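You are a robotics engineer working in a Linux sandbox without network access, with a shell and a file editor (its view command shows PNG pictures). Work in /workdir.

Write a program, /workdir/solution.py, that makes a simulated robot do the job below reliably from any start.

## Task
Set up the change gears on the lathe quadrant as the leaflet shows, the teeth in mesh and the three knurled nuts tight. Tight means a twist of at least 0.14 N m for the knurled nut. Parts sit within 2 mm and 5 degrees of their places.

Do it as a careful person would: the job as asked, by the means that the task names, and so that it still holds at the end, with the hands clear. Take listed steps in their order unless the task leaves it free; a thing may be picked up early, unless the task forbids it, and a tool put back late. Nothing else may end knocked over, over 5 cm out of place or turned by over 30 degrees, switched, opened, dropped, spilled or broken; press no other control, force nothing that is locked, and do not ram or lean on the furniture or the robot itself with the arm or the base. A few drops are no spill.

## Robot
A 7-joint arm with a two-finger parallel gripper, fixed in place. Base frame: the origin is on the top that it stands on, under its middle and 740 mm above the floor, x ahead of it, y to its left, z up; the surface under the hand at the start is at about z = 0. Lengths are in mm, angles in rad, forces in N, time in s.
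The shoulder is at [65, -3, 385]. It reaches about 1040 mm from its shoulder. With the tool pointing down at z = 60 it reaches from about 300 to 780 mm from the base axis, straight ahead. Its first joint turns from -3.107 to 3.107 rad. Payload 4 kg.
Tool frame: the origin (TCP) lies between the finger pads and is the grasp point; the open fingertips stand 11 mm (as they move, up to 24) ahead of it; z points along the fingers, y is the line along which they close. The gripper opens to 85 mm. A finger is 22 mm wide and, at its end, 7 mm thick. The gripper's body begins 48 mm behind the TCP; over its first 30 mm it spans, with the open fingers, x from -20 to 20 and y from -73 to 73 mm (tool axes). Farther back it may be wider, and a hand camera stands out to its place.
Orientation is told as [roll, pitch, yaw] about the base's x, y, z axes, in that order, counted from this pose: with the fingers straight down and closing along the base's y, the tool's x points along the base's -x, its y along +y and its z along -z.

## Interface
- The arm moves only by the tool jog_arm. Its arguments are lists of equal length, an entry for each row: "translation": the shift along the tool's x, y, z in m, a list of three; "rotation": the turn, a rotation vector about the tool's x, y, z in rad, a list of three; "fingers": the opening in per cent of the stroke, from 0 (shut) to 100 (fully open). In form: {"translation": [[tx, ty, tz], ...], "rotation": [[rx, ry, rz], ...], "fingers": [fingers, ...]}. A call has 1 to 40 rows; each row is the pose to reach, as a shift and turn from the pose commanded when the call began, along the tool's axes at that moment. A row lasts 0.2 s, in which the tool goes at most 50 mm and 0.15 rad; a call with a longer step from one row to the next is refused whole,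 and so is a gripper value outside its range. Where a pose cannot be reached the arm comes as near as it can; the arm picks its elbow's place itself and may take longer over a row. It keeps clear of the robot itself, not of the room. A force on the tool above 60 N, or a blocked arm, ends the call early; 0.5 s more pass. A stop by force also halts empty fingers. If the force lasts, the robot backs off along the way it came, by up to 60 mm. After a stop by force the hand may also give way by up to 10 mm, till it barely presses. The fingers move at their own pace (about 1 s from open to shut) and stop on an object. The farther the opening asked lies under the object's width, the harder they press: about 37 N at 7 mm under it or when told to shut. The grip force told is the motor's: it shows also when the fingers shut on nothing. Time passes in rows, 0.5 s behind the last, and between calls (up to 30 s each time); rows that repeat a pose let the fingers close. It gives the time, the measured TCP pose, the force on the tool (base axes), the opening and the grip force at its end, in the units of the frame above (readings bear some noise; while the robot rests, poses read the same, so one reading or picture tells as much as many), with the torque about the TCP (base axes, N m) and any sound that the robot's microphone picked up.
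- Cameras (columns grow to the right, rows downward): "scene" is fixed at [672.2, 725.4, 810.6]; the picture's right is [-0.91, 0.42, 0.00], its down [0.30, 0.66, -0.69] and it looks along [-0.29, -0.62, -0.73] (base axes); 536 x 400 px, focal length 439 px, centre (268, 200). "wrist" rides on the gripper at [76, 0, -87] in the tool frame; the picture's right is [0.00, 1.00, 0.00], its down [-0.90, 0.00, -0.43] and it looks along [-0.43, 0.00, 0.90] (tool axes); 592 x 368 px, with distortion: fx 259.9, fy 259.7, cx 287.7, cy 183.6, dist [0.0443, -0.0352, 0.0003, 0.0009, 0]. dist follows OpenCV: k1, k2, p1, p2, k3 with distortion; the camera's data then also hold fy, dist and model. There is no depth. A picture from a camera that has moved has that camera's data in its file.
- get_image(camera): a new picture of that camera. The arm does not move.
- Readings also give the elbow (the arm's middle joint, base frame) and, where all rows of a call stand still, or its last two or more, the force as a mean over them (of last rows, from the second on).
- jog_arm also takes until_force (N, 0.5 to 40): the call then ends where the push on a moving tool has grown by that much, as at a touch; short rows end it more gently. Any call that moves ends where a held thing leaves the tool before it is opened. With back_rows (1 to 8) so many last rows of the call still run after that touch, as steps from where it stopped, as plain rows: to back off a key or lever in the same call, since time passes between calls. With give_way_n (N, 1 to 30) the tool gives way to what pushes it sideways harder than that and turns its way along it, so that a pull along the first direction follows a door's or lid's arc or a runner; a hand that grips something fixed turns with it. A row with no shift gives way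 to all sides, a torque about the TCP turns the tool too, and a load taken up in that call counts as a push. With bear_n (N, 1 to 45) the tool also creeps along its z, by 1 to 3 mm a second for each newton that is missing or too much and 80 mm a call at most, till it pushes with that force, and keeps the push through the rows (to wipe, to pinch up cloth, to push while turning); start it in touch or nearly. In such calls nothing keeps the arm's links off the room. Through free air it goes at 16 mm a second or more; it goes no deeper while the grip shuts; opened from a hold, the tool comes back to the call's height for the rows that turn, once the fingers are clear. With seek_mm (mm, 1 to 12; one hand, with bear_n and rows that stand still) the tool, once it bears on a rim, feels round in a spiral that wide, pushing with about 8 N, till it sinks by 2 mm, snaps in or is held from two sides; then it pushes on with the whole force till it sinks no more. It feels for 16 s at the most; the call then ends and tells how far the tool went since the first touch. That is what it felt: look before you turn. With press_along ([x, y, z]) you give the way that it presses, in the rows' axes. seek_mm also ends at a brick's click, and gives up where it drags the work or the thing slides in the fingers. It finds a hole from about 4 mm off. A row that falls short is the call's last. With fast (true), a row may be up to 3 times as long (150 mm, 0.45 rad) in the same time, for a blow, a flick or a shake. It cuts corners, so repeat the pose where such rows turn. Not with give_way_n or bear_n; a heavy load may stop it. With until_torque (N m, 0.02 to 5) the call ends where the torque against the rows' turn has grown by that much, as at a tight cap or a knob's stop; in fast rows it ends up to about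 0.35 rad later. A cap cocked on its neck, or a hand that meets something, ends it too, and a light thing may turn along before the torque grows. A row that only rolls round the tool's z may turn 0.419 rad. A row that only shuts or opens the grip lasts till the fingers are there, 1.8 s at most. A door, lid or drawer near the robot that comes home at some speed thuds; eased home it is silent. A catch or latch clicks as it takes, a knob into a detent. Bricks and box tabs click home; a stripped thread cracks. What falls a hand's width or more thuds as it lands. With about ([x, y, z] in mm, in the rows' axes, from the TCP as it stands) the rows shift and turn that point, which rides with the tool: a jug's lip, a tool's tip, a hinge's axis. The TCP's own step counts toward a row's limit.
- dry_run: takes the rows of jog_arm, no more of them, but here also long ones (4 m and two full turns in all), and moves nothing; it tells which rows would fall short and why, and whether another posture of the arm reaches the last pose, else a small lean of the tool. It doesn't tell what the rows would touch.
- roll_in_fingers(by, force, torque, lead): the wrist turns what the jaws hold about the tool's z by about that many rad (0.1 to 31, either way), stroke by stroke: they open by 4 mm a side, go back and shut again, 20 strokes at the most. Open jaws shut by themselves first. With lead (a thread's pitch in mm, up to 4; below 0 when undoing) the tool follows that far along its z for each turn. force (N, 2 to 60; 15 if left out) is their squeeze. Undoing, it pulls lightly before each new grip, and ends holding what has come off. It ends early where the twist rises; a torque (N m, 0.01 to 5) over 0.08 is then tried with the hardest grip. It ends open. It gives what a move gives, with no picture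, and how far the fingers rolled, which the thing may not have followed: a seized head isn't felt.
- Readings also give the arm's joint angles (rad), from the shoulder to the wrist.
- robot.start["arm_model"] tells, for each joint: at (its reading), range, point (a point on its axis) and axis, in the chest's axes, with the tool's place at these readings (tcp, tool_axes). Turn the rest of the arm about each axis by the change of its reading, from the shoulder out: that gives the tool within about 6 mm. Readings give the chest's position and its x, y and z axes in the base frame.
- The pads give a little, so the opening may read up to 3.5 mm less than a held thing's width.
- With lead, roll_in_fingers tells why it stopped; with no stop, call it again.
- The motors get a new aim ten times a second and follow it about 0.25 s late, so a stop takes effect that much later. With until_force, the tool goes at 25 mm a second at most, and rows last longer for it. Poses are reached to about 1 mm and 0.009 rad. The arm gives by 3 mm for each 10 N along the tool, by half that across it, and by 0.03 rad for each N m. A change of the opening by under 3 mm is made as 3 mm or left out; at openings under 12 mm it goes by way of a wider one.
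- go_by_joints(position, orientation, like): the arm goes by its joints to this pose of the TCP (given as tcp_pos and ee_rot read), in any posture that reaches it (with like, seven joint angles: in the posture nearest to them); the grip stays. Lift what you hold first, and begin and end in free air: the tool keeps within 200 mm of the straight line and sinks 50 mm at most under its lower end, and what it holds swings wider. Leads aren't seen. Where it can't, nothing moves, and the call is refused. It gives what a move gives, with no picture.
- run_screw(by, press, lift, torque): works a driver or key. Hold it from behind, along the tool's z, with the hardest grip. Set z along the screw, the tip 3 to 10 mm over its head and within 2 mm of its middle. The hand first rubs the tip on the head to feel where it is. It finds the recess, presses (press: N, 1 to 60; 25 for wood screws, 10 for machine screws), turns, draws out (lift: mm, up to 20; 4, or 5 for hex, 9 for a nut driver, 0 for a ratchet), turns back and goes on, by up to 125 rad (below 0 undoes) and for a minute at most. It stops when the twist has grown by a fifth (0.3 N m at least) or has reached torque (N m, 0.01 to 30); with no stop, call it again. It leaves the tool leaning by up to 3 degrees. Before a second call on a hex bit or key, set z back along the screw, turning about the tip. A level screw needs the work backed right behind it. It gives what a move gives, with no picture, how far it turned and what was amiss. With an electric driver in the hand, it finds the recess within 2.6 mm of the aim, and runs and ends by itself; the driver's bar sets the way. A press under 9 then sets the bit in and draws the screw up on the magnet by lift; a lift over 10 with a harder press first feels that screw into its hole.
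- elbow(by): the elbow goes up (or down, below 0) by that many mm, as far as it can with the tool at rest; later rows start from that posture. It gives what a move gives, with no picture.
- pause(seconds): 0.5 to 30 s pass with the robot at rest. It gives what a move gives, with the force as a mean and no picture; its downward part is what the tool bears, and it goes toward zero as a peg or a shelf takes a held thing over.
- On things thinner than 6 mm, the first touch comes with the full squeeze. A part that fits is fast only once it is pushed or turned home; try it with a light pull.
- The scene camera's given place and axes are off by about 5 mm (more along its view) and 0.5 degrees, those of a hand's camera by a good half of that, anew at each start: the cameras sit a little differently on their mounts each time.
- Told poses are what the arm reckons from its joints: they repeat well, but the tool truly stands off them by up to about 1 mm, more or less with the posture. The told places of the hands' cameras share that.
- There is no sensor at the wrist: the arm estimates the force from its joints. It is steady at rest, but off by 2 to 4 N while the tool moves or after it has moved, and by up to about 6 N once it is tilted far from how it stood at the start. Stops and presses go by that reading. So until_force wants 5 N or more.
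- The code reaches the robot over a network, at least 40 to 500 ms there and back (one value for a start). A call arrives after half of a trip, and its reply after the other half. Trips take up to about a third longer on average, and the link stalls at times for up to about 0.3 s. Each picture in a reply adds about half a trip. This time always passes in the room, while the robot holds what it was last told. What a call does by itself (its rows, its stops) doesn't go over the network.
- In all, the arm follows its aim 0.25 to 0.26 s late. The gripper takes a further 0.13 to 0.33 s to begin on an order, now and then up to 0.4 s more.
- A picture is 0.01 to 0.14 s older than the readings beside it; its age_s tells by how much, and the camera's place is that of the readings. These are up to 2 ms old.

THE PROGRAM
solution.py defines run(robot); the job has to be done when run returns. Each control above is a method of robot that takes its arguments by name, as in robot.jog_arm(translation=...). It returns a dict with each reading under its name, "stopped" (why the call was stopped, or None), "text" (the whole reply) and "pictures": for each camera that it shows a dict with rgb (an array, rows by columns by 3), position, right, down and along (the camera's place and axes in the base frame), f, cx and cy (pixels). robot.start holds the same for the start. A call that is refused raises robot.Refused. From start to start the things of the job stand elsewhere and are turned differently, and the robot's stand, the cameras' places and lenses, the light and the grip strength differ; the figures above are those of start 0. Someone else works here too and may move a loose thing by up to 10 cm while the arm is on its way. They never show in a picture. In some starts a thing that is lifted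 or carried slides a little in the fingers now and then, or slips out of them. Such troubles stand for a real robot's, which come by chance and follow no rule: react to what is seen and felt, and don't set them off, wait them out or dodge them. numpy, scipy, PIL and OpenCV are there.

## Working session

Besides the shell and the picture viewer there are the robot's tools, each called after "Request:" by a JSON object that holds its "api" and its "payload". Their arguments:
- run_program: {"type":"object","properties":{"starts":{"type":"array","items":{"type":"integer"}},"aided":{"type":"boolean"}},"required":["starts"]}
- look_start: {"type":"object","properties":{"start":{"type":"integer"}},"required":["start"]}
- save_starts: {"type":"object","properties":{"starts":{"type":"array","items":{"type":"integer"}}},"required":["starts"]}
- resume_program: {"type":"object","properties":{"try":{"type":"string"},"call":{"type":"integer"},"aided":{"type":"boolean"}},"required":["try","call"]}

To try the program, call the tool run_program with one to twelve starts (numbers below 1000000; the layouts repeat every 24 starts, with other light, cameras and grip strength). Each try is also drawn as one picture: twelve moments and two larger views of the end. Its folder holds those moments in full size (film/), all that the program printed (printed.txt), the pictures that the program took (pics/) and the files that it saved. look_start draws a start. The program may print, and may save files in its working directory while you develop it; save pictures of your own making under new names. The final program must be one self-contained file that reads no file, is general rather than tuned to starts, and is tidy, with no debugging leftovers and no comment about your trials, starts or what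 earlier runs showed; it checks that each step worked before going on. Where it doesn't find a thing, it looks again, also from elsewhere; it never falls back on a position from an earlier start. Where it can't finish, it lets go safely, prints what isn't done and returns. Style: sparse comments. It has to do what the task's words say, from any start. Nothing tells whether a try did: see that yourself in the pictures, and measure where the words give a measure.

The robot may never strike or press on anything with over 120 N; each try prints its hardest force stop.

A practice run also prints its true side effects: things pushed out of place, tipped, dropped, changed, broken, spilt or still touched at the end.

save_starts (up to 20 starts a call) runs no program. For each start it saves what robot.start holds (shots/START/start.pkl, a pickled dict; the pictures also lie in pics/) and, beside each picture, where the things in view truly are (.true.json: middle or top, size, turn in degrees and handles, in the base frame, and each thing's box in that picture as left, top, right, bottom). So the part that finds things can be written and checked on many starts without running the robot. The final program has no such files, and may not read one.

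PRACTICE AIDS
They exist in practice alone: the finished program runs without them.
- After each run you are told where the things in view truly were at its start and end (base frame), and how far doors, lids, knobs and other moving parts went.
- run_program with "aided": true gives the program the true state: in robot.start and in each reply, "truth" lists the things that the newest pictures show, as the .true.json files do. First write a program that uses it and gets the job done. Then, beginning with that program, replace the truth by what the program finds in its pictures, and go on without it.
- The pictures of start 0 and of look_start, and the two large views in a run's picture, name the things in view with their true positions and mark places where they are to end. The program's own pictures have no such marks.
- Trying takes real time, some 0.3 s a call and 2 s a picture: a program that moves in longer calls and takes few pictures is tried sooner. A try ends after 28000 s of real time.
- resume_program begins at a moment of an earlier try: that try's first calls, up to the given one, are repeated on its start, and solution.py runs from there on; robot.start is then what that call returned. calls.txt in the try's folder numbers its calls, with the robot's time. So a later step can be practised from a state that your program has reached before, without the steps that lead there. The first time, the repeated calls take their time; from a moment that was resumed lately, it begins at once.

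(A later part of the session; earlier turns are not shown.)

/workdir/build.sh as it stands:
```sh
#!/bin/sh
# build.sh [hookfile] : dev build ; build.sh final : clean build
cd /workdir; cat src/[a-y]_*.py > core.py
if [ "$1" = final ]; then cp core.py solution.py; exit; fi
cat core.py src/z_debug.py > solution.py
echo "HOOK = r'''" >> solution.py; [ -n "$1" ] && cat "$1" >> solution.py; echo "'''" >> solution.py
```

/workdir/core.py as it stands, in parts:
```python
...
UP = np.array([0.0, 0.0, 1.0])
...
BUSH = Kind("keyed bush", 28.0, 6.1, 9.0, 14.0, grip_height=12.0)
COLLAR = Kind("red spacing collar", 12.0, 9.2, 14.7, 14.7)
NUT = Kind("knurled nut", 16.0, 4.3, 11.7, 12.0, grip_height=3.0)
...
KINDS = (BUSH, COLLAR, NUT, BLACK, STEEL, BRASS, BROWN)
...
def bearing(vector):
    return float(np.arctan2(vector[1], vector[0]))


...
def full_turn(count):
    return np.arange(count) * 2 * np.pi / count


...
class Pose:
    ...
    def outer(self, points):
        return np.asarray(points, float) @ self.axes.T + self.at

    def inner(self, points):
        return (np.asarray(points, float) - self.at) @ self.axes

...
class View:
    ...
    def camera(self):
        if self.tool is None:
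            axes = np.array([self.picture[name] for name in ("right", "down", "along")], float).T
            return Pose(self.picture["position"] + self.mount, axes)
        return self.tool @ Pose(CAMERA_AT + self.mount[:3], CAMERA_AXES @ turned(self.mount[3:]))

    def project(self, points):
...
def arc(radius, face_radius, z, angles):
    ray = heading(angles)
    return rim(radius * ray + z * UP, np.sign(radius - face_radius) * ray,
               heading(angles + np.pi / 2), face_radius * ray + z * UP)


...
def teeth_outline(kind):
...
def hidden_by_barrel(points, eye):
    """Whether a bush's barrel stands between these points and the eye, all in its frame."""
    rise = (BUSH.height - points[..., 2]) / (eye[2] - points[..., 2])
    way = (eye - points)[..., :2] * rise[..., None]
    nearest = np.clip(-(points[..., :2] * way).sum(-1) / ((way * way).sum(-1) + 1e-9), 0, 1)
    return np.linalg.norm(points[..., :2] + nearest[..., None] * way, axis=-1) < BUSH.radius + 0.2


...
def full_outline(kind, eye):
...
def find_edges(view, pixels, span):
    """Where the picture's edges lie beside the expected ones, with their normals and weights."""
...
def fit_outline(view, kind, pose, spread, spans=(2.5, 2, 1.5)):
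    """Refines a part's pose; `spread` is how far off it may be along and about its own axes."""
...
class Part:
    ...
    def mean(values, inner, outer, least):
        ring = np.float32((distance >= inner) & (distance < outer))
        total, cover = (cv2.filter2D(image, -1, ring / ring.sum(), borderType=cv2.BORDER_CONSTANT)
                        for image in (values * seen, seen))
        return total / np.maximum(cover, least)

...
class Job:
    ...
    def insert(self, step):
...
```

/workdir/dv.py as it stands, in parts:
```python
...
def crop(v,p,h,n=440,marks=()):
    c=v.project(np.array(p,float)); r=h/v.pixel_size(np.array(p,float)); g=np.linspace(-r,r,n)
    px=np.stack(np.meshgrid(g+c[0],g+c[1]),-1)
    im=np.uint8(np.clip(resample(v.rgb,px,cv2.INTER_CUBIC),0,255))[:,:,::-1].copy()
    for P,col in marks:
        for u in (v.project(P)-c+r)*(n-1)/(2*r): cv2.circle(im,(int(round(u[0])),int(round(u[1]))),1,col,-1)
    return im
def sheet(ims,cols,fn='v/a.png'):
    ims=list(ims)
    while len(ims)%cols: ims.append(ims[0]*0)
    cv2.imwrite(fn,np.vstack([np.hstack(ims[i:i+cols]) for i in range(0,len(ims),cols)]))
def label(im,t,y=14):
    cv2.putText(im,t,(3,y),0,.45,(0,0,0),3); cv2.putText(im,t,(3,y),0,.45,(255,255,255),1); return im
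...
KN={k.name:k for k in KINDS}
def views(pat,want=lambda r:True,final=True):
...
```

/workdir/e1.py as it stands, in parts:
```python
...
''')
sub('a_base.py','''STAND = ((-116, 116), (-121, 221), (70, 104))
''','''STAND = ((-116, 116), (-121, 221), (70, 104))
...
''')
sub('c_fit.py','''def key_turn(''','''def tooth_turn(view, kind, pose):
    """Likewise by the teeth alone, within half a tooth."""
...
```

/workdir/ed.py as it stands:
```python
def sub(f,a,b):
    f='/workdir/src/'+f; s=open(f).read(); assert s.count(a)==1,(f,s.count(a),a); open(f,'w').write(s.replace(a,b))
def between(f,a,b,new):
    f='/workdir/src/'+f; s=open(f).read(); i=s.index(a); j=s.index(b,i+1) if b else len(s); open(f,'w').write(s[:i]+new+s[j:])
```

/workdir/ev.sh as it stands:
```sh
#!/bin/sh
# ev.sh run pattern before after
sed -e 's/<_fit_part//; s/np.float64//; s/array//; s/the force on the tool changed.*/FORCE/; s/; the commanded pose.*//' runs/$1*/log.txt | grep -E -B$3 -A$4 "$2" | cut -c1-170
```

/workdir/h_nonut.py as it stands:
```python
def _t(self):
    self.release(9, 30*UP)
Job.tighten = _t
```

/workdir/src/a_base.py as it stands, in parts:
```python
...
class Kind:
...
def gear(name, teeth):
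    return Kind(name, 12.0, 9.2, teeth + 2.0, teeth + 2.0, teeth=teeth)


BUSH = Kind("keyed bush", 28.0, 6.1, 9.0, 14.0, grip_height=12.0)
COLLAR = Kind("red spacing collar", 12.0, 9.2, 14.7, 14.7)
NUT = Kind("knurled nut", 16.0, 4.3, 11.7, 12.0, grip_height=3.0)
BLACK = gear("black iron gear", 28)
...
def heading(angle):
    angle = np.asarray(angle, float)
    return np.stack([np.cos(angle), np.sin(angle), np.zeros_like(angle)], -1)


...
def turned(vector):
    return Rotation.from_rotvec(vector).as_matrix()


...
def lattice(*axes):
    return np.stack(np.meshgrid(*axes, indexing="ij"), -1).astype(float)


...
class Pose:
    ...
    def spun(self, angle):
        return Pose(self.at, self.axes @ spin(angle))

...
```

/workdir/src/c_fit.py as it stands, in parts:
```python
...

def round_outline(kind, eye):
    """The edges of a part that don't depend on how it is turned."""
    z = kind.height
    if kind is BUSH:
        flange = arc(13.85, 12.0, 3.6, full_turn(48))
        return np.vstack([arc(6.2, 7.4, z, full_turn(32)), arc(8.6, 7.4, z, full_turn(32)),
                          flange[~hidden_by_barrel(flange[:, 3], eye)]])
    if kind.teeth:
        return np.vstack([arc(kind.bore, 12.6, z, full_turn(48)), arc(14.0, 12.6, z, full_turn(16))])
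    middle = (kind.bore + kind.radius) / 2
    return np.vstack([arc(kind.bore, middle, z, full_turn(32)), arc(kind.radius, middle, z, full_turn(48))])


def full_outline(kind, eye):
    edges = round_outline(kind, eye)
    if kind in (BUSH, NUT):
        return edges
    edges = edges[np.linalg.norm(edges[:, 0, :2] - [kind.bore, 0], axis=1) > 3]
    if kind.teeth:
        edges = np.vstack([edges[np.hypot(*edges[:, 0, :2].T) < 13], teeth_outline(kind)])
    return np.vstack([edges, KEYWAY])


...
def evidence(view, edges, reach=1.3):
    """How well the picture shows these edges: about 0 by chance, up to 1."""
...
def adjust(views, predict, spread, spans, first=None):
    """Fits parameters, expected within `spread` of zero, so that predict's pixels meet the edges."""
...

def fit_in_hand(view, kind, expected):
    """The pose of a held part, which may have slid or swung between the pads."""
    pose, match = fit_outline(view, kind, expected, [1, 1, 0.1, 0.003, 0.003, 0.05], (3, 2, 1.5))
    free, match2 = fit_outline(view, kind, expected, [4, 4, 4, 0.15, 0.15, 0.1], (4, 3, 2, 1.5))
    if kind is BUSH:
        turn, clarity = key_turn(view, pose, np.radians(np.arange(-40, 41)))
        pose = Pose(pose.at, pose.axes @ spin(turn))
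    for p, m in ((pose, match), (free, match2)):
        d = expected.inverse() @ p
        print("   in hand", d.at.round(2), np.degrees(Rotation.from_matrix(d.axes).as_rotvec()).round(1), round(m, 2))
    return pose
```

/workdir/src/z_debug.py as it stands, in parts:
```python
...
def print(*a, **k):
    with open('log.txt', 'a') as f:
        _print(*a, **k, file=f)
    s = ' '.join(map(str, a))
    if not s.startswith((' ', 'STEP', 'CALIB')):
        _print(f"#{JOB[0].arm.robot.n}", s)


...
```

View /workdir/v/a.png

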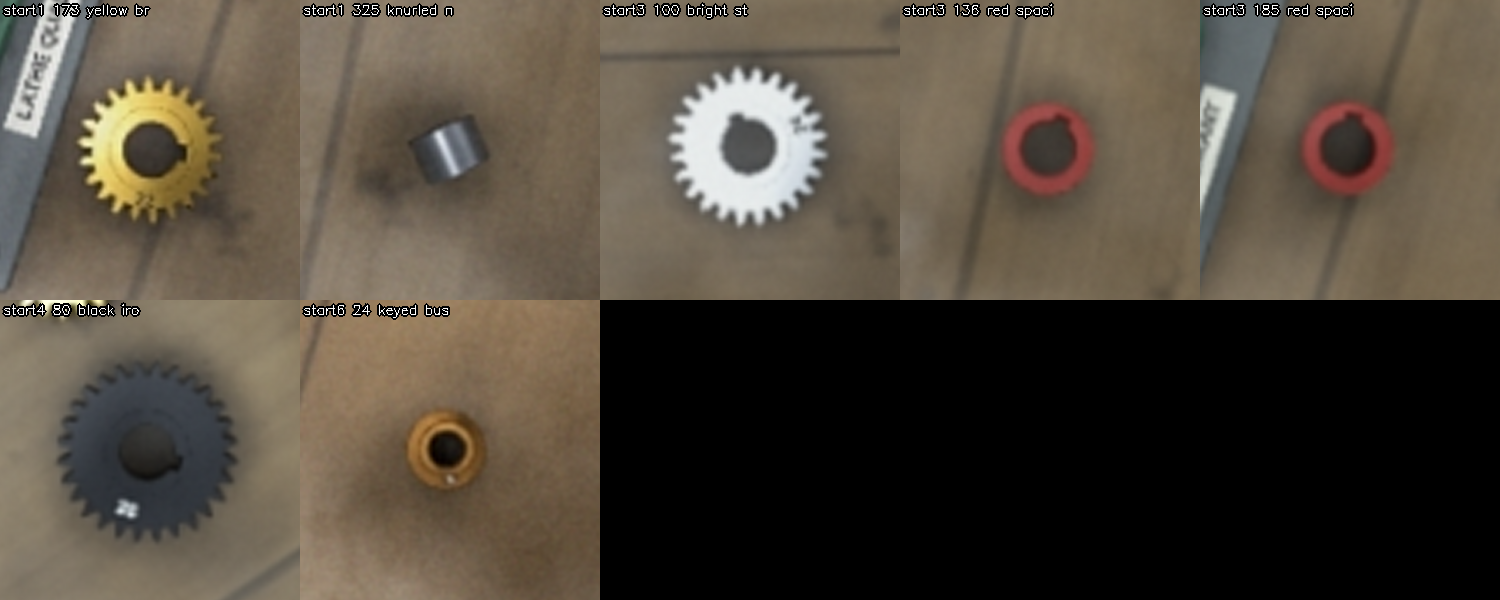

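```bash
cd /workdir; ./ev.sh 012_start3 "doesn't go" 19 7 | grep -v bring.slide | cut -c1-140; ./ev.sh 012_start3 "doesn't go" 5 0; echo; ./ev.sh 012_start6 "doesn't go" 12 7 | cut -c1-140; echo; ./ev.sh 012_start9 "can't be reached" 26 22 | cut -c1-150 | grep -v survey; python3 - <<'EOF'
import sys; sys.path.insert(0,'/workdir')
from dv import *
v=next(views('012_start1',lambda r:r['n']>325)); print([t for t in v.truth if t['centre'][2]==11])
EOF
```

```text
  #151 319s go_b travel<insert [281.1 542.4 155.9] f[-0.2 -0.1 -0.7] g29.2
  #152 320s go_b travel<insert [281.3 542.8 106. ] f[-1.   1.  -0.3] g29.2
   in hand [-0.21  0.34  0.01] [0. 0. 1.] 0.14
   in hand [6.97 0.12 4.77] [ 1.2 -4.4  1.2] 0.56
  #154 322s jog_ bring<insert [281.1 542.8  95.6] f[ 0.2  1.5 -0.7] g29.2
the red spacing collar doesn't go onto its stud; trying again
  #169 349s go_b travel<put_down [328.1 426.9 117.8] f[-0.9  1.6  1.1] g29.2
  #170 350s go_b travel<put_down [328.4 427.2  67. ] f[-0.5  1.1  0.1] g29.2
   in hand [ 2.11 -0.28 -0.02] [ 0.  -0.  -0.6] 0.32
   in hand [-0.35 -0.1  -3.19] [ 1.9 -8.8  0. ] 0.36
  #172 354s jog_ put_down [328.1 426.6  24.2] f[0.1 1.5 0.5] g29.2
  #173 355s jog_ set_fingers<release<put_down [328.1 426.6  24.2] f[0.1 1.5 0.6] g41.2
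  #174 357s jog_ release<put_down [328.1 426.9  66.6] f[0.1 1.4 0.8] g41.2
  #164 339s jog_ bring<slide_down<insert [281.8 542.7  78.8] f[-0.5  0.8 -0.1] g29.2
  #165 341s jog_ bring<slide_down<insert [281.1 543.1  76.2] f[0.1 1.1 1.2] g29.2 stopped in row 4: FORCE
  #166 342s jog_ bring<slide_down<insert [281.2 543.5  77.8] f[ 0.6  0.7 -0.1] g29.2
  #167 344s jog_ bring<slide_down<insert [281.  543.5  76.4] f[-2.7 -1.1 10.3] g29.2
  #168 346s jog_ bring<slide_down<insert [281.4 543.1 106.1] f[ 0.5  1.3 -0.3] g29.2
the red spacing collar doesn't go onto its stud; trying again

   measure keyed bush [ 322.01 -291.3     0.  ] -5.4 0.67 0.78 (([1.01, 0.7 ]), (-1.4))
  #69 174s jog_ take<pick [ 321.7 -291.4   78. ] f[ 0.4 -0.4  0.4] g33.7
  #70 177s jog_ take<pick [ 322.2 -291.4   36.1] f[ 0.3 -0.5  1.2] g33.7
  #71 179s jog_ set_fingers<take<pick [ 322.2 -291.4   36.3] f[ 0.2 -0.9  1.2] g18.0
  #72 181s jog_ pick [ 321.7 -291.2   78.6] f[ 0.3 -0.7  0.2] g17.6
  #73 186s go_b travel<insert [ 485.1 -130.4  116.6] f[ 0.3 -0.1  0.6] g17.6
   in hand [-0.43 -0.24  0.01] [-0.1 -0.1  8.3] 0.62
   in hand [ 0.68 -0.06  0.5 ] [ 0.3 -1.7 -0. ] 0.64
  #75 188s jog_ bring<insert [ 484.8 -130.6  105.8] f[0.8 0.  0.2] g17.6
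  #76 192s jog_ bring<slide_down<insert [ 485.2 -130.6   63.8] f[-1.6  0.7  7.5] g17.6
  #77 193s jog_ bring<slide_down<insert [ 485.2 -130.6   63.8] f[-1.5  0.6  7.7] g17.6
  #78 196s jog_ bring<slide_down<insert [ 485.4 -130.7  116.2] f[-1.1  1.4  0. ] g17.6
the keyed bush doesn't go onto its stud; trying again
  #79 199s go_b travel<put_down [ 322.2 -291.9   78.5] f[ 0.  -1.1  0.6] g17.6
   in hand [ 1.05 -0.09 -0.03] [-0.  -0.1  2.9] 0.57
   in hand [-1.81  0.39 -3.16] [0.3 0.4 0. ] 0.68
  #81 203s jog_ put_down [ 322.  -291.9   37.7] f[-0.1 -1.2  1.2] g17.6 stopped in row 12: FORCE
  #82 205s jog_ set_fingers<release<put_down [ 322.  -291.9   37.7] f[ 0.  -1.4  0.9] g30.4
  #83 206s jog_ release<put_down [ 321.7 -291.8   79.6] f[ 0.5 -0.4  0.1] g30.4
  #84 209s jog_ set_fingers<look_at<find [ 321.8 -291.8   79.5] f[ 0.2 -0.3  0.1] g85.1

  #27 61s jog_ bring<slide_down<insert [484.2 238.5  62.3] f[-0.1  0.6  3.7] g17.9
  #28 62s jog_ bring<insert [484.2 238.5  62.3] f[0.4 0.8 1.7] g17.9
  #29 64s jog_ set_fingers<release<insert [484.2 238.6  62.3] f[1.5 0.  1.8] g27.3
  #30 65s jog_ release<insert [484.3 238.8 112.8] f[-0.5  0.9  0.6] g27.3
  #31 67s jog_ inspect [521.3 239.8 104.1] f[ 0.4  0.  -0.2] g85.3
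   on left keyed bush dz 0.0 yaw err 1.5 key-part 0.0
STEP ('keyed bush', 'middle', 26.0) 56
  #33 72s go_b look_at<find [725.6 422.9 114. ] f[-0.3 -0.7  0.4] g85.3
  #34 74s go_b look_at<find [725.6 422.8  64.7] f[ 0.1 -1.2 -0.8] g85.3
   measure keyed bush [738.76 532.86   0.  ] 143.2 0.63 0.21 (([ 0.76, -0.14]), (-0.8))
  #36 79s jog_ rise<travel<line_up<pick [725.8 423.1 104.3] f[-0.3 -0.1 -0.7] g85.3
  #37 80s jog_ rise<travel<line_up<pick [725.7 422.4 144. ] f[-0.1 -1.1  0.5] g85.3
  #38 82s jog_ rise<travel<line_up<pick [725.4 422.1 183.6] f[1.2 0.2 2.3] g85.3
found no way there; trying again
  #39 83s jog_ set_fingers [725.5 422.2 183.6] f[1.1 0.3 2.3] g85.3
  #40 84s jog_ rise [725.5 422.2 183.6] f[1.2 0.2 2.4] g85.3
  #41 86s go_b look_at<find [723.4 426.7  63.8] f[-0.3 -0.5  2.1] g85.3
   measure keyed bush [738.43 532.38   0.  ] 144.5 0.62 0.23 (([ 0.43, -0.62]), (0.5))
  #43 92s jog_ rise<travel<line_up<pick [723.3 426.9 104. ] f[-0.6  0.   0.9] g85.3
  #44 93s jog_ rise<travel<line_up<pick [723.2 427.2 143.3] f[-0.2 -1.6  0.4] g85.3
  #45 94s jog_ rise<travel<line_up<pick [723.2 427.1 183.9] f[0.4 0.3 0. ] g85.3
found no way there; trying again
  #46 96s jog_ set_fingers [723.3 427.2 184.3] f[0.4 0.2 0. ] g85.3
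  #47 97s jog_ rise [723.3 427.2 184.2] f[0.4 0.3 0. ] g85.3
  #48 98s go_b look_at<find [723.7 426.6  63.9] f[-1.3 -0.4  0.2] g85.3
   measure keyed bush [738.61 532.77   0.  ] 145.4 0.62 0.22 (([ 0.61, -0.23]), (1.4))
the keyed bush can't be reached; trying again
  #50 104s jog_ set_fingers [723.3 426.7  64. ] f[-0.4  0.1  1.7] g85.3
  #51 105s jog_ rise [722.7 426.6 109.8] f[0.8 0.1 0.8] g85.3
  #52 109s go_b look_at<find [671.6  35.7  64. ] f[ 0.2  0.7 -0.1] g85.3
   measure keyed bush [710.07  25.15   0.  ] 50.0 0.51 0.39 (([0.07, 0.15]), (-1.0))
  #54 113s go_b travel<line_up<pick [710.5  24.9  78.3] f[-1.3  0.8  0.1] g85.3
   measure keyed bush [710.13  25.42   0.  ] 51.1 0.71 0.74 (([0.13, 0.42]), (0.1))
  #56 115s jog_ take<pick [710.5  25.5  77.5] f[-1.7 -0.5  1.1] g34.3
  #57 118s jog_ take<pick [710.2  25.6  36.4] f[0.6 0.6 0.6] g34.3
  #58 119s jog_ set_fingers<take<pick [710.3  25.6  36.5] f[0.7 0.6 0.8] g17.9
  #59 121s jog_ pick [709.8  25.5  78.5] f[-0.8  1.3 -0.9] g17.9
  #60 126s go_b travel<insert [535.5 249.8 166.3] f[ 0.4 -1.  -0.9] g17.9
  #61 127s go_b travel<insert [535.7 249.5 116.3] f[-1.5 -0.4  0.3] g17.9
   in hand [0.02 0.01 0.02] [-0.  -0.1 -0.2] 0.6
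   in hand [1.32 0.78 0.93] [ 1.5 -1.5 -0. ] 0.61
  #63 129s jog_ bring<insert [535.4 249.2 106.3] f[-0.5  0.4  0.6] g17.9
  #64 133s jog_ bring<slide_down<insert [535.8 249.6  62.5] f[-1.5 -1.8  6.6] g17.9
  #65 134s jog_ bring<insert [535.9 249.6  62.5] f[-0.2 -1.2  2.6] g17.9
  #66 135s jog_ set_fingers<release<insert [535.8 249.6  62.5] f[-0.4 -1.3  2.2] g27.3
  #67 137s jog_ release<insert [535.1 249.7 112.4] f[-0.2 -0.6  0.5] g27.3
  #68 139s jog_ inspect [521.6 239.5 104. ] f[ 0.1  0.7 -0.3] g85.3
   on left keyed bush dz 0.0 yaw err 1.7 key-part 0.0
   on middle keyed bush dz 0.0 yaw err -1.1 key-part 0.0
[{'name': 'knurled nut', 'centre': [352.0, 440.0, 11.0], 'size': [24.0, 23.0, 16.0], 'yaw': -9.0, 'tilt': 90, 'foot_top_z': [-5.0, 28.0]}]
```

```bash
cd /workdir; ./ev.sh 012_start9 "STEP .*bush.*right" 0 34 | cut -c1-170 | grep -v -E "survey|set_fing"; cat > t11.py <<'EOF'
from dv import *
import sys
# in-hand truth vs expected
ims=[]
for v in views(sys.argv[1],lambda r:r['held'] is not None):
    k=KN[v.r['held'][0]]; e=v.tool@Pose(*v.r['held'][1:]); c=e.outer(k.height/2*UP)
    t=min([t for t in v.truth if t['name']==k.name],key=lambda t:np.linalg.norm(t['centre']-c),default=None)
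    if t is None: print('none'); continue
    d=(t['centre']-c)@v.tool.axes
    if np.abs(d).max()>1.9 or t.get('tilt',0)>2:
        print(v.r['run'],v.r['n'],v.r['who'],k.name,'d tool',d.round(1),'tilt',t.get('tilt'))
        ims.append(label(crop(v,c,k.reach+14,300,[(e.outer(full_outline(k,e.inner(v.camera.at))[:,0]),(0,255,0))]),f"{v.r['run'][4:]} {v.r['n']}"))
sheet(ims[:15],5)
EOF
python3 t11.py 01
```

```text
STEP ('keyed bush', 'right', 26.0) 127
  #70 143s go_b look_at<find [146.  339.4 113.6] f[-0.3 -0.2  1.9] g85.3
  #71 145s go_b look_at<find [146.2 339.6  63.6] f[-0.6  0.6  1.4] g85.3
   measure keyed bush [130.9  356.79   0.  ] 115.9 0.37 0.06
  #73 148s go_b look_at<find [ 70.1 322.3 122. ] f[ 0.   0.3 -0.3] g85.3
  #74 152s go_b look_at<find [ 69.2 321.9  71.5] f[-0.6  0.4  0.7] g85.3
   measure keyed bush [ 35.75 356.4    0.  ] -18.2 0.35 0.07
  #90 190s go_b look_at<find [735.7 421.8  64.4] f[-0.8 -0.8  1.8] g85.3
   measure keyed bush [738.36 532.36   0.  ] 142.5 0.61 0.23 (([ 0.36, -0.64]), (-1.5))
  #92 198s go_b travel<line_up<pick [725.5 437.5 125.4] f[ 0.5 -0.5 -0.1] g85.3
  #93 199s go_b travel<line_up<pick [726.5 437.9  75.5] f[-1.   0.2  0.4] g85.3
   measure keyed bush [739.04 532.61   0.  ] -179.8 0.65 0.11 (([ 1.04, -0.39]), (36.2))
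  #95 201s jog_ take<pick [726.6 438.3  75. ] f[-0.3  0.   1.2] g33.5
  #96 206s jog_ take<pick [736.5 516.8  32.4] f[ 1.  -1.   1.4] g33.5
  #98 210s jog_ pick [726.4 437.9  75.5] f[ 1.4 -1.6  0.4] g17.9
  #99 212s go_b travel<put_down [725.4 437.8 204.5] f[ 0.  -0.8 -0.6] g17.9
  #100 219s go_b travel<put_down [746.5 -10.9 202.7] f[ 1.  -0.8 -1. ] g17.9
  #101 227s go_b travel<put_down [521.  108.4 355.8] f[ 0.8 -2.3  0.3] g17.9
  #102 230s go_b travel<put_down [520.8 108.3  74.8] f[ 0.7 -1.9  0.3] g17.9
   in hand [ 0.14 -0.07  0.05] [ 0.1  0.  -0. ] 0.53
   in hand [-0.32  1.02  1.36] [ 2.2  0.7 -0. ] 0.68
  #104 233s jog_ put_down [520.8 109.1  33.5] f[ 1.6 -0.1  3.5] g17.9
  #106 236s jog_ release<put_down [520.7 107.9  74. ] f[ 1.4 -0.8  0.1] g29.9
  #108 242s go_b look_at<find [501.9 111.5 113.8] f[-0.7  0.   0.2] g84.8
  #109 244s go_b look_at<find [501.8 111.2  63.8] f[-0.8 -1.4  0.9] g84.8
012_start3 153 insert red spacing collar d tool [ 3.5  0.4 -1.7] tilt 4
012_start3 171 put_down red spacing collar d tool [ 4.8  0.6 -3.7] tilt 5
012_start3 283 insert knurled nut d tool [-0.8 -0.5  2.3] tilt 0
```

View /workdir/v/a.png

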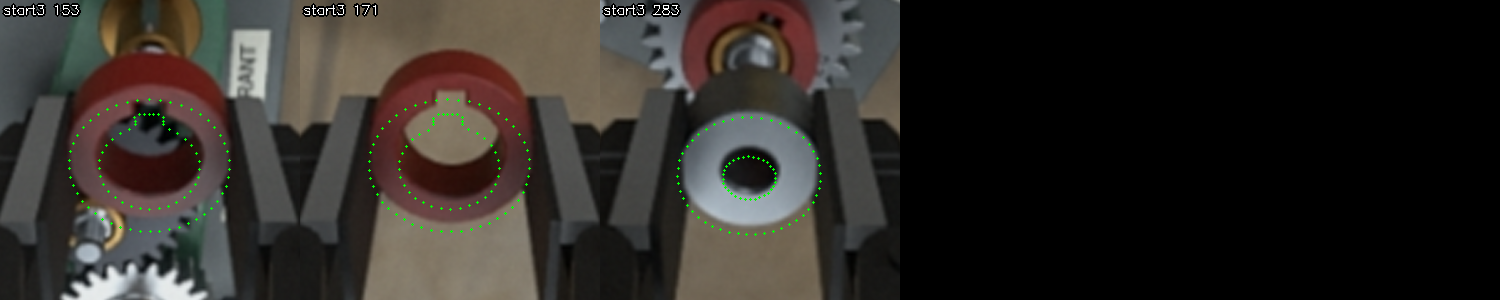

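```bash
cd /workdir; cat > t12.py <<'EOF'
from dv import *
import collections
# per-ring radial residuals in hand with z and pitch as expected
R=collections.defaultdict(list)
def rings(k,eye):
    z=k.height; A=full_turn(48)
    near=A[np.cos(A-bearing(eye))>0.45]; far=A[np.cos(A-bearing(eye))<-0.6]
    if k is BUSH:
        f=arc(13.85,12,3.6,A); return dict(bore=arc(6.2,7.4,z,A),top=arc(8.6,7.4,z,A),flange=f[~hidden_by_barrel(f[:,3],eye)],foot=arc(14,13.9,0,near))
    if k.teeth: return dict(bore=arc(9.2,12.6,z,A[abs(np.sin(A/2))>.17]),teeth=teeth_outline(k))
    m=(k.bore+k.radius)/2; B=A if k is NUT else A[abs(np.sin(A/2))>.17]
    return dict(bore=arc(k.bore,m,z,B),top=arc(k.radius,m,z,A),foot=arc(k.radius,k.radius-1,0,near))
for v in views('01',lambda r:r['held'] is not None and r['who']=='insert'):
    k=KN[v.r['held'][0]]; e=v.tool@Pose(*v.r['held'][1:])
    p,m=fit_outline(v,k,e,[1,1,0.01,0.001,0.001,0.05],(3,2,1.5))
    if m<.3: continue
    for name,E in rings(k,p.inner(v.camera.at)).items():
        px=v.project(p.outer(E)); f,n,w=find_edges(v,px,2); d=((f-px[:,0])*n).sum(1); sc=((px[:,1]-px[:,0])*n).sum(1)*10
        if (w>.2).sum()>5: R[k.name,name].append((np.median((d/sc)[w>.2]),(w>.2).mean()))
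for k in sorted(R):
    a=np.array(R[k]); print(k,len(a),'outward mm',np.percentile(a[:,0],[10,50,90]),'seen',a[:,1].mean().round(2))
EOF
python3 t12.py
```

```text
('black iron gear', 'bore') 9 outward mm [-0.37 -0.32 -0.25] seen 0.98
('black iron gear', 'teeth') 9 outward mm [-0.11 -0.08 -0.07] seen 0.86
('bright steel gear', 'bore') 8 outward mm [-0.25 -0.18 -0.16] seen 1.0
('bright steel gear', 'teeth') 8 outward mm [-0.16 -0.1  -0.07] seen 0.86
('brown fiber gear', 'bore') 8 outward mm [-0.3  -0.22 -0.09] seen 1.0
('brown fiber gear', 'teeth') 8 outward mm [-0.07 -0.05 -0.01] seen 0.88
('keyed bush', 'bore') 30 outward mm [-0.2  -0.13 -0.07] seen 1.0
('keyed bush', 'flange') 30 outward mm [0.06 0.19 0.32] seen 0.46
('keyed bush', 'foot') 30 outward mm [-0.56 -0.38 -0.25] seen 1.0
('keyed bush', 'top') 30 outward mm [-0.38 -0.32 -0.12] seen 0.62
('knurled nut', 'bore') 23 outward mm [-0.59 -0.53 -0.4 ] seen 1.0
('knurled nut', 'foot') 23 outward mm [-0.32 -0.22 -0.09] seen 0.97
('knurled nut', 'top') 23 outward mm [-0.27 -0.2  -0.13] seen 0.63
('red spacing collar', 'bore') 16 outward mm [-0.28 -0.22 -0.14] seen 1.0
('red spacing collar', 'foot') 16 outward mm [-0.38 -0.24 -0.11] seen 1.0
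('red spacing collar', 'top') 16 outward mm [0.03 0.1  0.18] seen 0.66
('yellow brass gear', 'bore') 8 outward mm [-0.25 -0.17 -0.09] seen 1.0
('yellow brass gear', 'teeth') 8 outward mm [-0.17 -0.13 -0.11] seen 0.87
```

```bash
cd /workdir; cat > e6.py <<'EOF'
from ed import *
sub('a_base.py','Kind(name, 12.0, 9.2, teeth + 2.0','Kind(name, 12.0, 9.35, teeth + 2.0')
sub('a_base.py','"red spacing collar", 12.0, 9.2, 14.7, 14.7','"red spacing collar", 12.0, 9.35, 14.7, 14.7')
sub('a_base.py','"knurled nut", 16.0, 4.3, 11.7, 12.0','"knurled nut", 16.0, 4.75, 11.55, 12.0')
sub('a_base.py','"keyed bush", 28.0, 6.1, 9.0, 14.0','"keyed bush", 28.0, 6.3, 9.0, 14.0')
between('c_fit.py','def round_outline','def full_outline','''def round_outline(kind, eye):
    """The edges of a part that don't depend on how it is turned."""
    z, around = kind.height, full_turn(48)
    if kind.teeth:
        return np.vstack([arc(kind.bore, 12.6, z, around), arc(14.0, 12.6, z, around[::3])])
    foot = arc(kind.reach - 0.35, 0, 0, around[heading(around) @ eye > kind.reach + 0.2 * eye[2]])
    foot[:, 3] = foot[:, 0] + 2 * UP
    if kind is BUSH:
        flange = arc(kind.reach, 12.0, 3.6, around)
        return np.vstack([arc(kind.bore, 7.4, z, full_turn(32)), arc(8.4, 7.4, z, full_turn(32)),
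                          flange[~hidden_by_barrel(flange[:, 3], eye)], foot])
    middle = (kind.bore + kind.radius) / 2
    return np.vstack([arc(kind.bore, middle, z, full_turn(32)), arc(kind.radius, middle, z, around), foot])


''')
between('c_fit.py','def fit_in_hand',None,'''def fit_in_hand(view, kind, held):
    """A held part's pose in the tool frame, and whether it has slid or swung between the pads."""
    edges, pivot = full_outline(kind, (view.tool @ held).inner(view.camera.at)), held.outer(kind.height / 2 * UP)

    def slid(values):
        axes = turned([0, values[3], 0])
        return Pose(values[:3] + pivot - axes @ pivot, axes) @ held.spun(values[4])

    def placed(values):
        return (view.tool @ slid(values)).outer(edges)

    def fit(start, spread):
        first = [view.project(placed(start))]
        values, _ = adjust([view], lambda values: [view.project(placed(values))], spread, (3, 2, 1.5, 1.5), first)
        return values, evidence(view, placed(values))

    starts = lattice(np.arange(-9, 9.1, 0.75), [0], np.arange(-6, 9.1, 3), [-0.2, -0.1, 0, 0.1, 0.2], [0]).reshape(-1, 5)
    start = starts[evidence(view, np.stack([placed(values) for values in starts]), 2.0).argmax()]
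    firm, firm_match = fit(np.zeros(5), [0.7, 0.7, 0.1, 0.003, 0.05])
    loose, loose_match = fit(start, [4, 0.7, 4, 0.12, 0.05])
    return firm, firm_match, loose, loose_match
''')
EOF
python3 e6.py; sh build.sh h_nonut.py; cat > t13.py <<'EOF'
from dv import *
import collections,sys
R=collections.defaultdict(list)
for v in views(sys.argv[1],lambda r:r['held'] is not None):
    k=KN[v.r['held'][0]]; h=Pose(*v.r['held'][1:]); c=(v.tool@h).outer(k.height/2*UP)
    t=min([t for t in v.truth if t['name']==k.name],key=lambda t:np.linalg.norm(t['centre']-c)); d=(t['centre']-c)@v.tool.axes
    f,fm,l,lm=fit_in_hand(v,k,h)
    row=[l[0],l[2],np.degrees(l[3]),lm-fm,f[0],fm]
    if lm-fm>.06 or abs(l[0])>1.5 or abs(l[2])>2 or abs(l[3])>.05 or abs(f[0])>.9: print(v.r['run'],v.r['n'],v.r['who'][:3],k.name[:6],np.array(row),'true',d.round(1),t.get('tilt'))
    else: R[k.name].append(row)
for k in R: a=np.array(R[k]); print(k,len(a),a.mean(0),a.std(0))
EOF
time python3 t13.py 01
```

```text
011_start0 25 put keyed  [-2.7   2.68 -1.09  0.1  -0.23  0.53] true [-0.2  0.2 -0.3] 0
011_start0 41 ins keyed  [-4.21  3.45 -3.17  0.02 -0.43  0.63] true [-0.7  0.3 -0.2] 0
011_start0 58 ins keyed  [-2.42  1.82 -1.4   0.06 -0.42  0.61] true [-0.3  0.5  0.2] 0
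011_start0 77 put keyed  [-2.92  3.64  2.54  0.12 -0.67  0.38] true [-1.6  0.7  1. ] 0
011_start0 93 ins keyed  [-2.04  1.79 -1.39  0.05 -0.04  0.61] true [ 0.3 -0.3  0.4] 0
011_start1 24 ins keyed  [-2.3   1.81 -1.17  0.05 -0.4   0.65] true [-0.7 -0.3 -0.5] 0
011_start1 58 ins keyed  [-1.81  1.84 -1.15  0.06  0.07  0.64] true [-0.2 -0.3 -0.1] 0
011_start1 76 ins keyed  [-1.79  1.63 -1.05  0.07 -0.03  0.65] true [-0.6  0.2 -0.4] 0
011_start1 97 ins black  [-1.6   1.74 -0.21  0.04 -0.31  0.52] true [-1.4  0.3 -0.3] 0
011_start2 24 ins keyed  [-2.55  2.34 -1.25  0.03 -0.3   0.65] true [-1.2 -0.  -0.3] 0
011_start2 45 ins keyed  [-2.15  1.97 -1.68  0.03 -0.11  0.65] true [-0.8  0.2 -0.2] 0
011_start2 63 ins keyed  [-1.85  1.92 -1.22  0.02  0.11  0.67] true [-0.9 -0.3  0.1] 0
011_start9 24 ins keyed  [-1.94  1.12 -1.51  0.06 -0.46  0.62] true [-0.9 -0.1 -0.1] 0
011_start9 47 ins keyed  [-1.33  1.2  -1.58  0.07  0.15  0.63] true [ 0.2 -0.6 -0.8] 0
012_start1 24 ins keyed  [-2.11  1.4  -1.54  0.05 -0.43  0.65] true [-1.2  0.1  0.2] 0
012_start1 76 ins keyed  [-1.63  1.4  -1.5   0.06  0.02  0.66] true [-0.6 -0.1 -0.2] 0
012_start1 152 ins red sp [ 1.53 -2.08 -0.56 -0.01  0.18  0.62] true [-0.1  0.  -0.1] 0
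012_start1 280 put knurle [-2.37  2.85 -2.98  0.03  0.17  0.44] true [-0.2 -0.4  0. ] 0
012_start3 23 ins keyed  [-1.96  1.59 -1.29  0.05 -0.22  0.65] true [-0.2 -0.3 -0.4] 0
012_start3 43 ins keyed  [-2.11  1.83 -1.35  0.05 -0.21  0.64] true [-0.7  0.4 -0.1] 0
012_start3 62 ins keyed  [-1.58  1.76 -1.59  0.05  0.3   0.64] true [-0. -0. -0.] 0
012_start3 153 ins red sp [ 5.66 -3.35  4.97  0.46 -0.17  0.14] true [ 3.5  0.4 -1.7] 4
012_start3 171 put red sp [ 5.95 -3.74 -4.33  0.37 -0.82  0.2 ] true [ 4.8  0.6 -3.7] 5
012_start3 202 ins red sp [ 3.15 -2.29  1.98 -0.    1.5   0.63] true [ 1.6 -0.6 -0.9] 2
012_start3 283 ins knurle [-0.03  2.03 -0.07  0.05  1.33  0.63] true [-0.8 -0.5  2.3] 0
012_start3 323 put knurle [1.61 0.22 2.47 0.   1.34 0.58] true [0.5 0.7 0.2] 0
012_start4 27 ins keyed  [-2.1   2.19 -1.55  0.06  0.09  0.64] true [ 0.6 -0.4 -0.1] 0
012_start4 45 ins keyed  [-2.14  1.93 -1.46  0.05 -0.15  0.65] true [-0.5  0.2 -0.3] 0
012_start4 64 ins keyed  [-2.27  1.84 -1.58  0.06 -0.3   0.66] true [-0.2 -0.3 -0.3] 0
012_start4 254 put knurle [-0.3  -0.4   2.55  0.   -0.95  0.44] true [-0.7  0.4 -0.8] 0
012_start5 25 ins keyed  [-1.91  1.48 -1.46  0.05 -0.27  0.65] true [-0.4  0.2  0.5] 0
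012_start5 78 ins keyed  [-1.67  1.25 -1.53  0.06 -0.18  0.64] true [-0.8  0.   0.1] 0
012_start6 41 ins keyed  [-2.23  1.81 -1.29  0.03 -0.26  0.67] true [-0.4  0.2 -0.3] 0
012_start6 59 put keyed  [-0.57 -1.29 -4.25 -0.01 -0.25  0.59] true [ 0.   0.6 -0.4] 0
012_start6 74 ins keyed  [-2.38  1.74 -1.48  0.06 -0.42  0.66] true [-0.2  1.2  0.3] 0
012_start6 80 put keyed  [-2.1   3.29 -1.51  0.08  0.81  0.59] true [0.  0.8 1.2] 0
012_start6 94 ins keyed  [-2.56  1.76 -1.35  0.06 -0.61  0.67] true [ 0.1  1.2 -0.3] 0
012_start6 113 ins keyed  [-2.01  1.79 -1.28  0.06 -0.08  0.66] true [ 0.1  0.2 -0.2] 0
012_start6 153 ins bright [-1.61  1.27  0.07  0.04 -0.57  0.62] true [-1.4 -0.2 -0.3] 0
012_start9 25 ins keyed  [-1.74  1.02 -1.55  0.07 -0.32  0.62] true [-0.7 -0.4 -0.5] 0
012_start9 62 ins keyed  [-1.69  1.47 -1.59  0.06 -0.04  0.63] true [-0.5 -0.4 -0.2] 0
012_start9 120 ins keyed  [-2.13  1.35 -6.46  0.05 -0.03  0.55] true [-0.7 -0.4 -0.4] 0
012_start9 325 put knurle [ 1.   -2.91 -9.76 -0.05  0.46  0.57] true [ 0.2 -0.5  0.5] 0
black iron gear 9 [-0.81  1.06 -0.14  0.03 -0.05  0.52] [0.28 0.27 0.17 0.01 0.13 0.02]
bright steel gear 9 [-0.69  1.19 -0.13  0.02  0.17  0.61] [0.38 0.35 0.26 0.01 0.27 0.03]
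red spacing collar 17 [ 0.7  -0.99  0.37 -0.01  0.03  0.6 ] [0.47 0.55 0.58 0.01 0.37 0.02]
yellow brass gear 10 [-0.76  1.25  0.12  0.02  0.18  0.53] [0.19 0.36 0.53 0.02 0.24 0.11]
brown fiber gear 9 [-0.9   1.26 -0.13  0.03  0.01  0.57] [0.29 0.32 0.27 0.01 0.2  0.02]
knurled nut 24 [ 0.11 -0.47 -0.26 -0.01 -0.2   0.68] [0.4  0.44 0.55 0.01 0.19 0.04]
keyed bush 6 [-0.07  0.2  -0.24  0.01  0.23  0.63] [0.87 0.93 0.89 0.03 0.39 0.04]
real	0m10.729s
user	0m10.217s
sys	0m0.760s
```

```bash
cd /workdir; cat > t14.py <<'EOF'
import dv,core
from dv import *
import collections,sys,dataclasses
V=[v for v in views('01',lambda r:r['held'] is not None and r['who']=='insert' and not (r['run']=='012_start3' and r['n'] in(153,202,283)))]
def test(k,tag):
    a=np.array([core.fit_in_hand(v,k,Pose(*v.r['held'][1:]))[2][[0,2,3]]*[1,1,57.3] for v in V if v.r['held'][0]==k.name]); print(k.name,tag,np.median(a,0),a.std(0))
def ro(b,t,f,fz,ft):
    def r(kind,eye):
        z,around=kind.height,full_turn(48)
        foot=arc(ft,0,0,around[heading(around)@eye>kind.reach+.2*eye[2]]); foot[:,3]=foot[:,0]+2*UP
        if kind is BUSH:
            fl=arc(f,12,fz,around); return np.vstack([arc(b,7.4,z,full_turn(32)),arc(t,7.4,z,full_turn(32)),fl[~hidden_by_barrel(fl[:,3],eye)],foot])
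        m=(kind.bore+kind.radius)/2; return np.vstack([arc(b,m,z,full_turn(32)),arc(t,m,z,around),foot])
    return r
keep=core.round_outline
for p in [(6.2,8.25,13.85,3.6,13.65),(6.2,8.25,14,4,13.65),(6.15,8.3,13.85,4,13.65),(6.2,8.3,13.7,3.6,13.65),(6.1,8.2,13.85,3.6,13.65)]:
    core.round_outline=ro(*p); test(BUSH,p)
for p in [(9.45,14.8,0,0,14.45),(9.4,14.85,0,0,14.5)]:
    core.round_outline=ro(*p); test(COLLAR,p)
core.round_outline=keep; t0=core.teeth_outline
for s in (0.995,0.99):
    core.teeth_outline=lambda k:t0(k)*[s,s,1]
    for k in KINDS[3:]: test(k,s)
EOF
python3 t14.py
```

```text
keyed bush (6.2, 8.25, 13.85, 3.6, 13.65) [-1.19  0.62 -2.08] [0.77 0.67 0.71]
keyed bush (6.2, 8.25, 14, 4, 13.65) [-1.19  0.59 -2.09] [0.87 0.71 0.82]
keyed bush (6.15, 8.3, 13.85, 4, 13.65) [-0.8   0.05 -1.51] [1.19 1.   1.13]
keyed bush (6.2, 8.3, 13.7, 3.6, 13.65) [-0.83  0.34 -1.45] [1.32 1.11 1.32]
keyed bush (6.1, 8.2, 13.85, 3.6, 13.65) [-0.81 -0.04 -2.46] [0.78 0.71 1.18]
red spacing collar (9.45, 14.8, 0, 0, 14.45) [ 0.33 -0.45  0.16] [0.47 0.48 0.42]
red spacing collar (9.4, 14.85, 0, 0, 14.5) [ 0.18 -0.34  0.14] [0.41 0.42 0.39]
black iron gear 0.995 [-0.63  0.68 -0.17] [0.34 0.3  0.11]
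bright steel gear 0.995 [-0.66  0.82 -0.03] [0.45 0.3  0.27]
yellow brass gear 0.995 [-0.35  0.74  0.16] [0.21 0.3  0.61]
brown fiber gear 0.995 [-0.42  0.79 -0.1 ] [0.26 0.3  0.25]
black iron gear 0.99 [-0.12  0.31 -0.17] [0.35 0.3  0.1 ]
bright steel gear 0.99 [-0.37  0.42 -0.06] [0.45 0.31 0.28]
yellow brass gear 0.99 [-0.09  0.46 -0.1 ] [0.23 0.33 0.65]
brown fiber gear 0.99 [-0.04  0.31 -0.1 ] [0.26 0.27 0.26]
```

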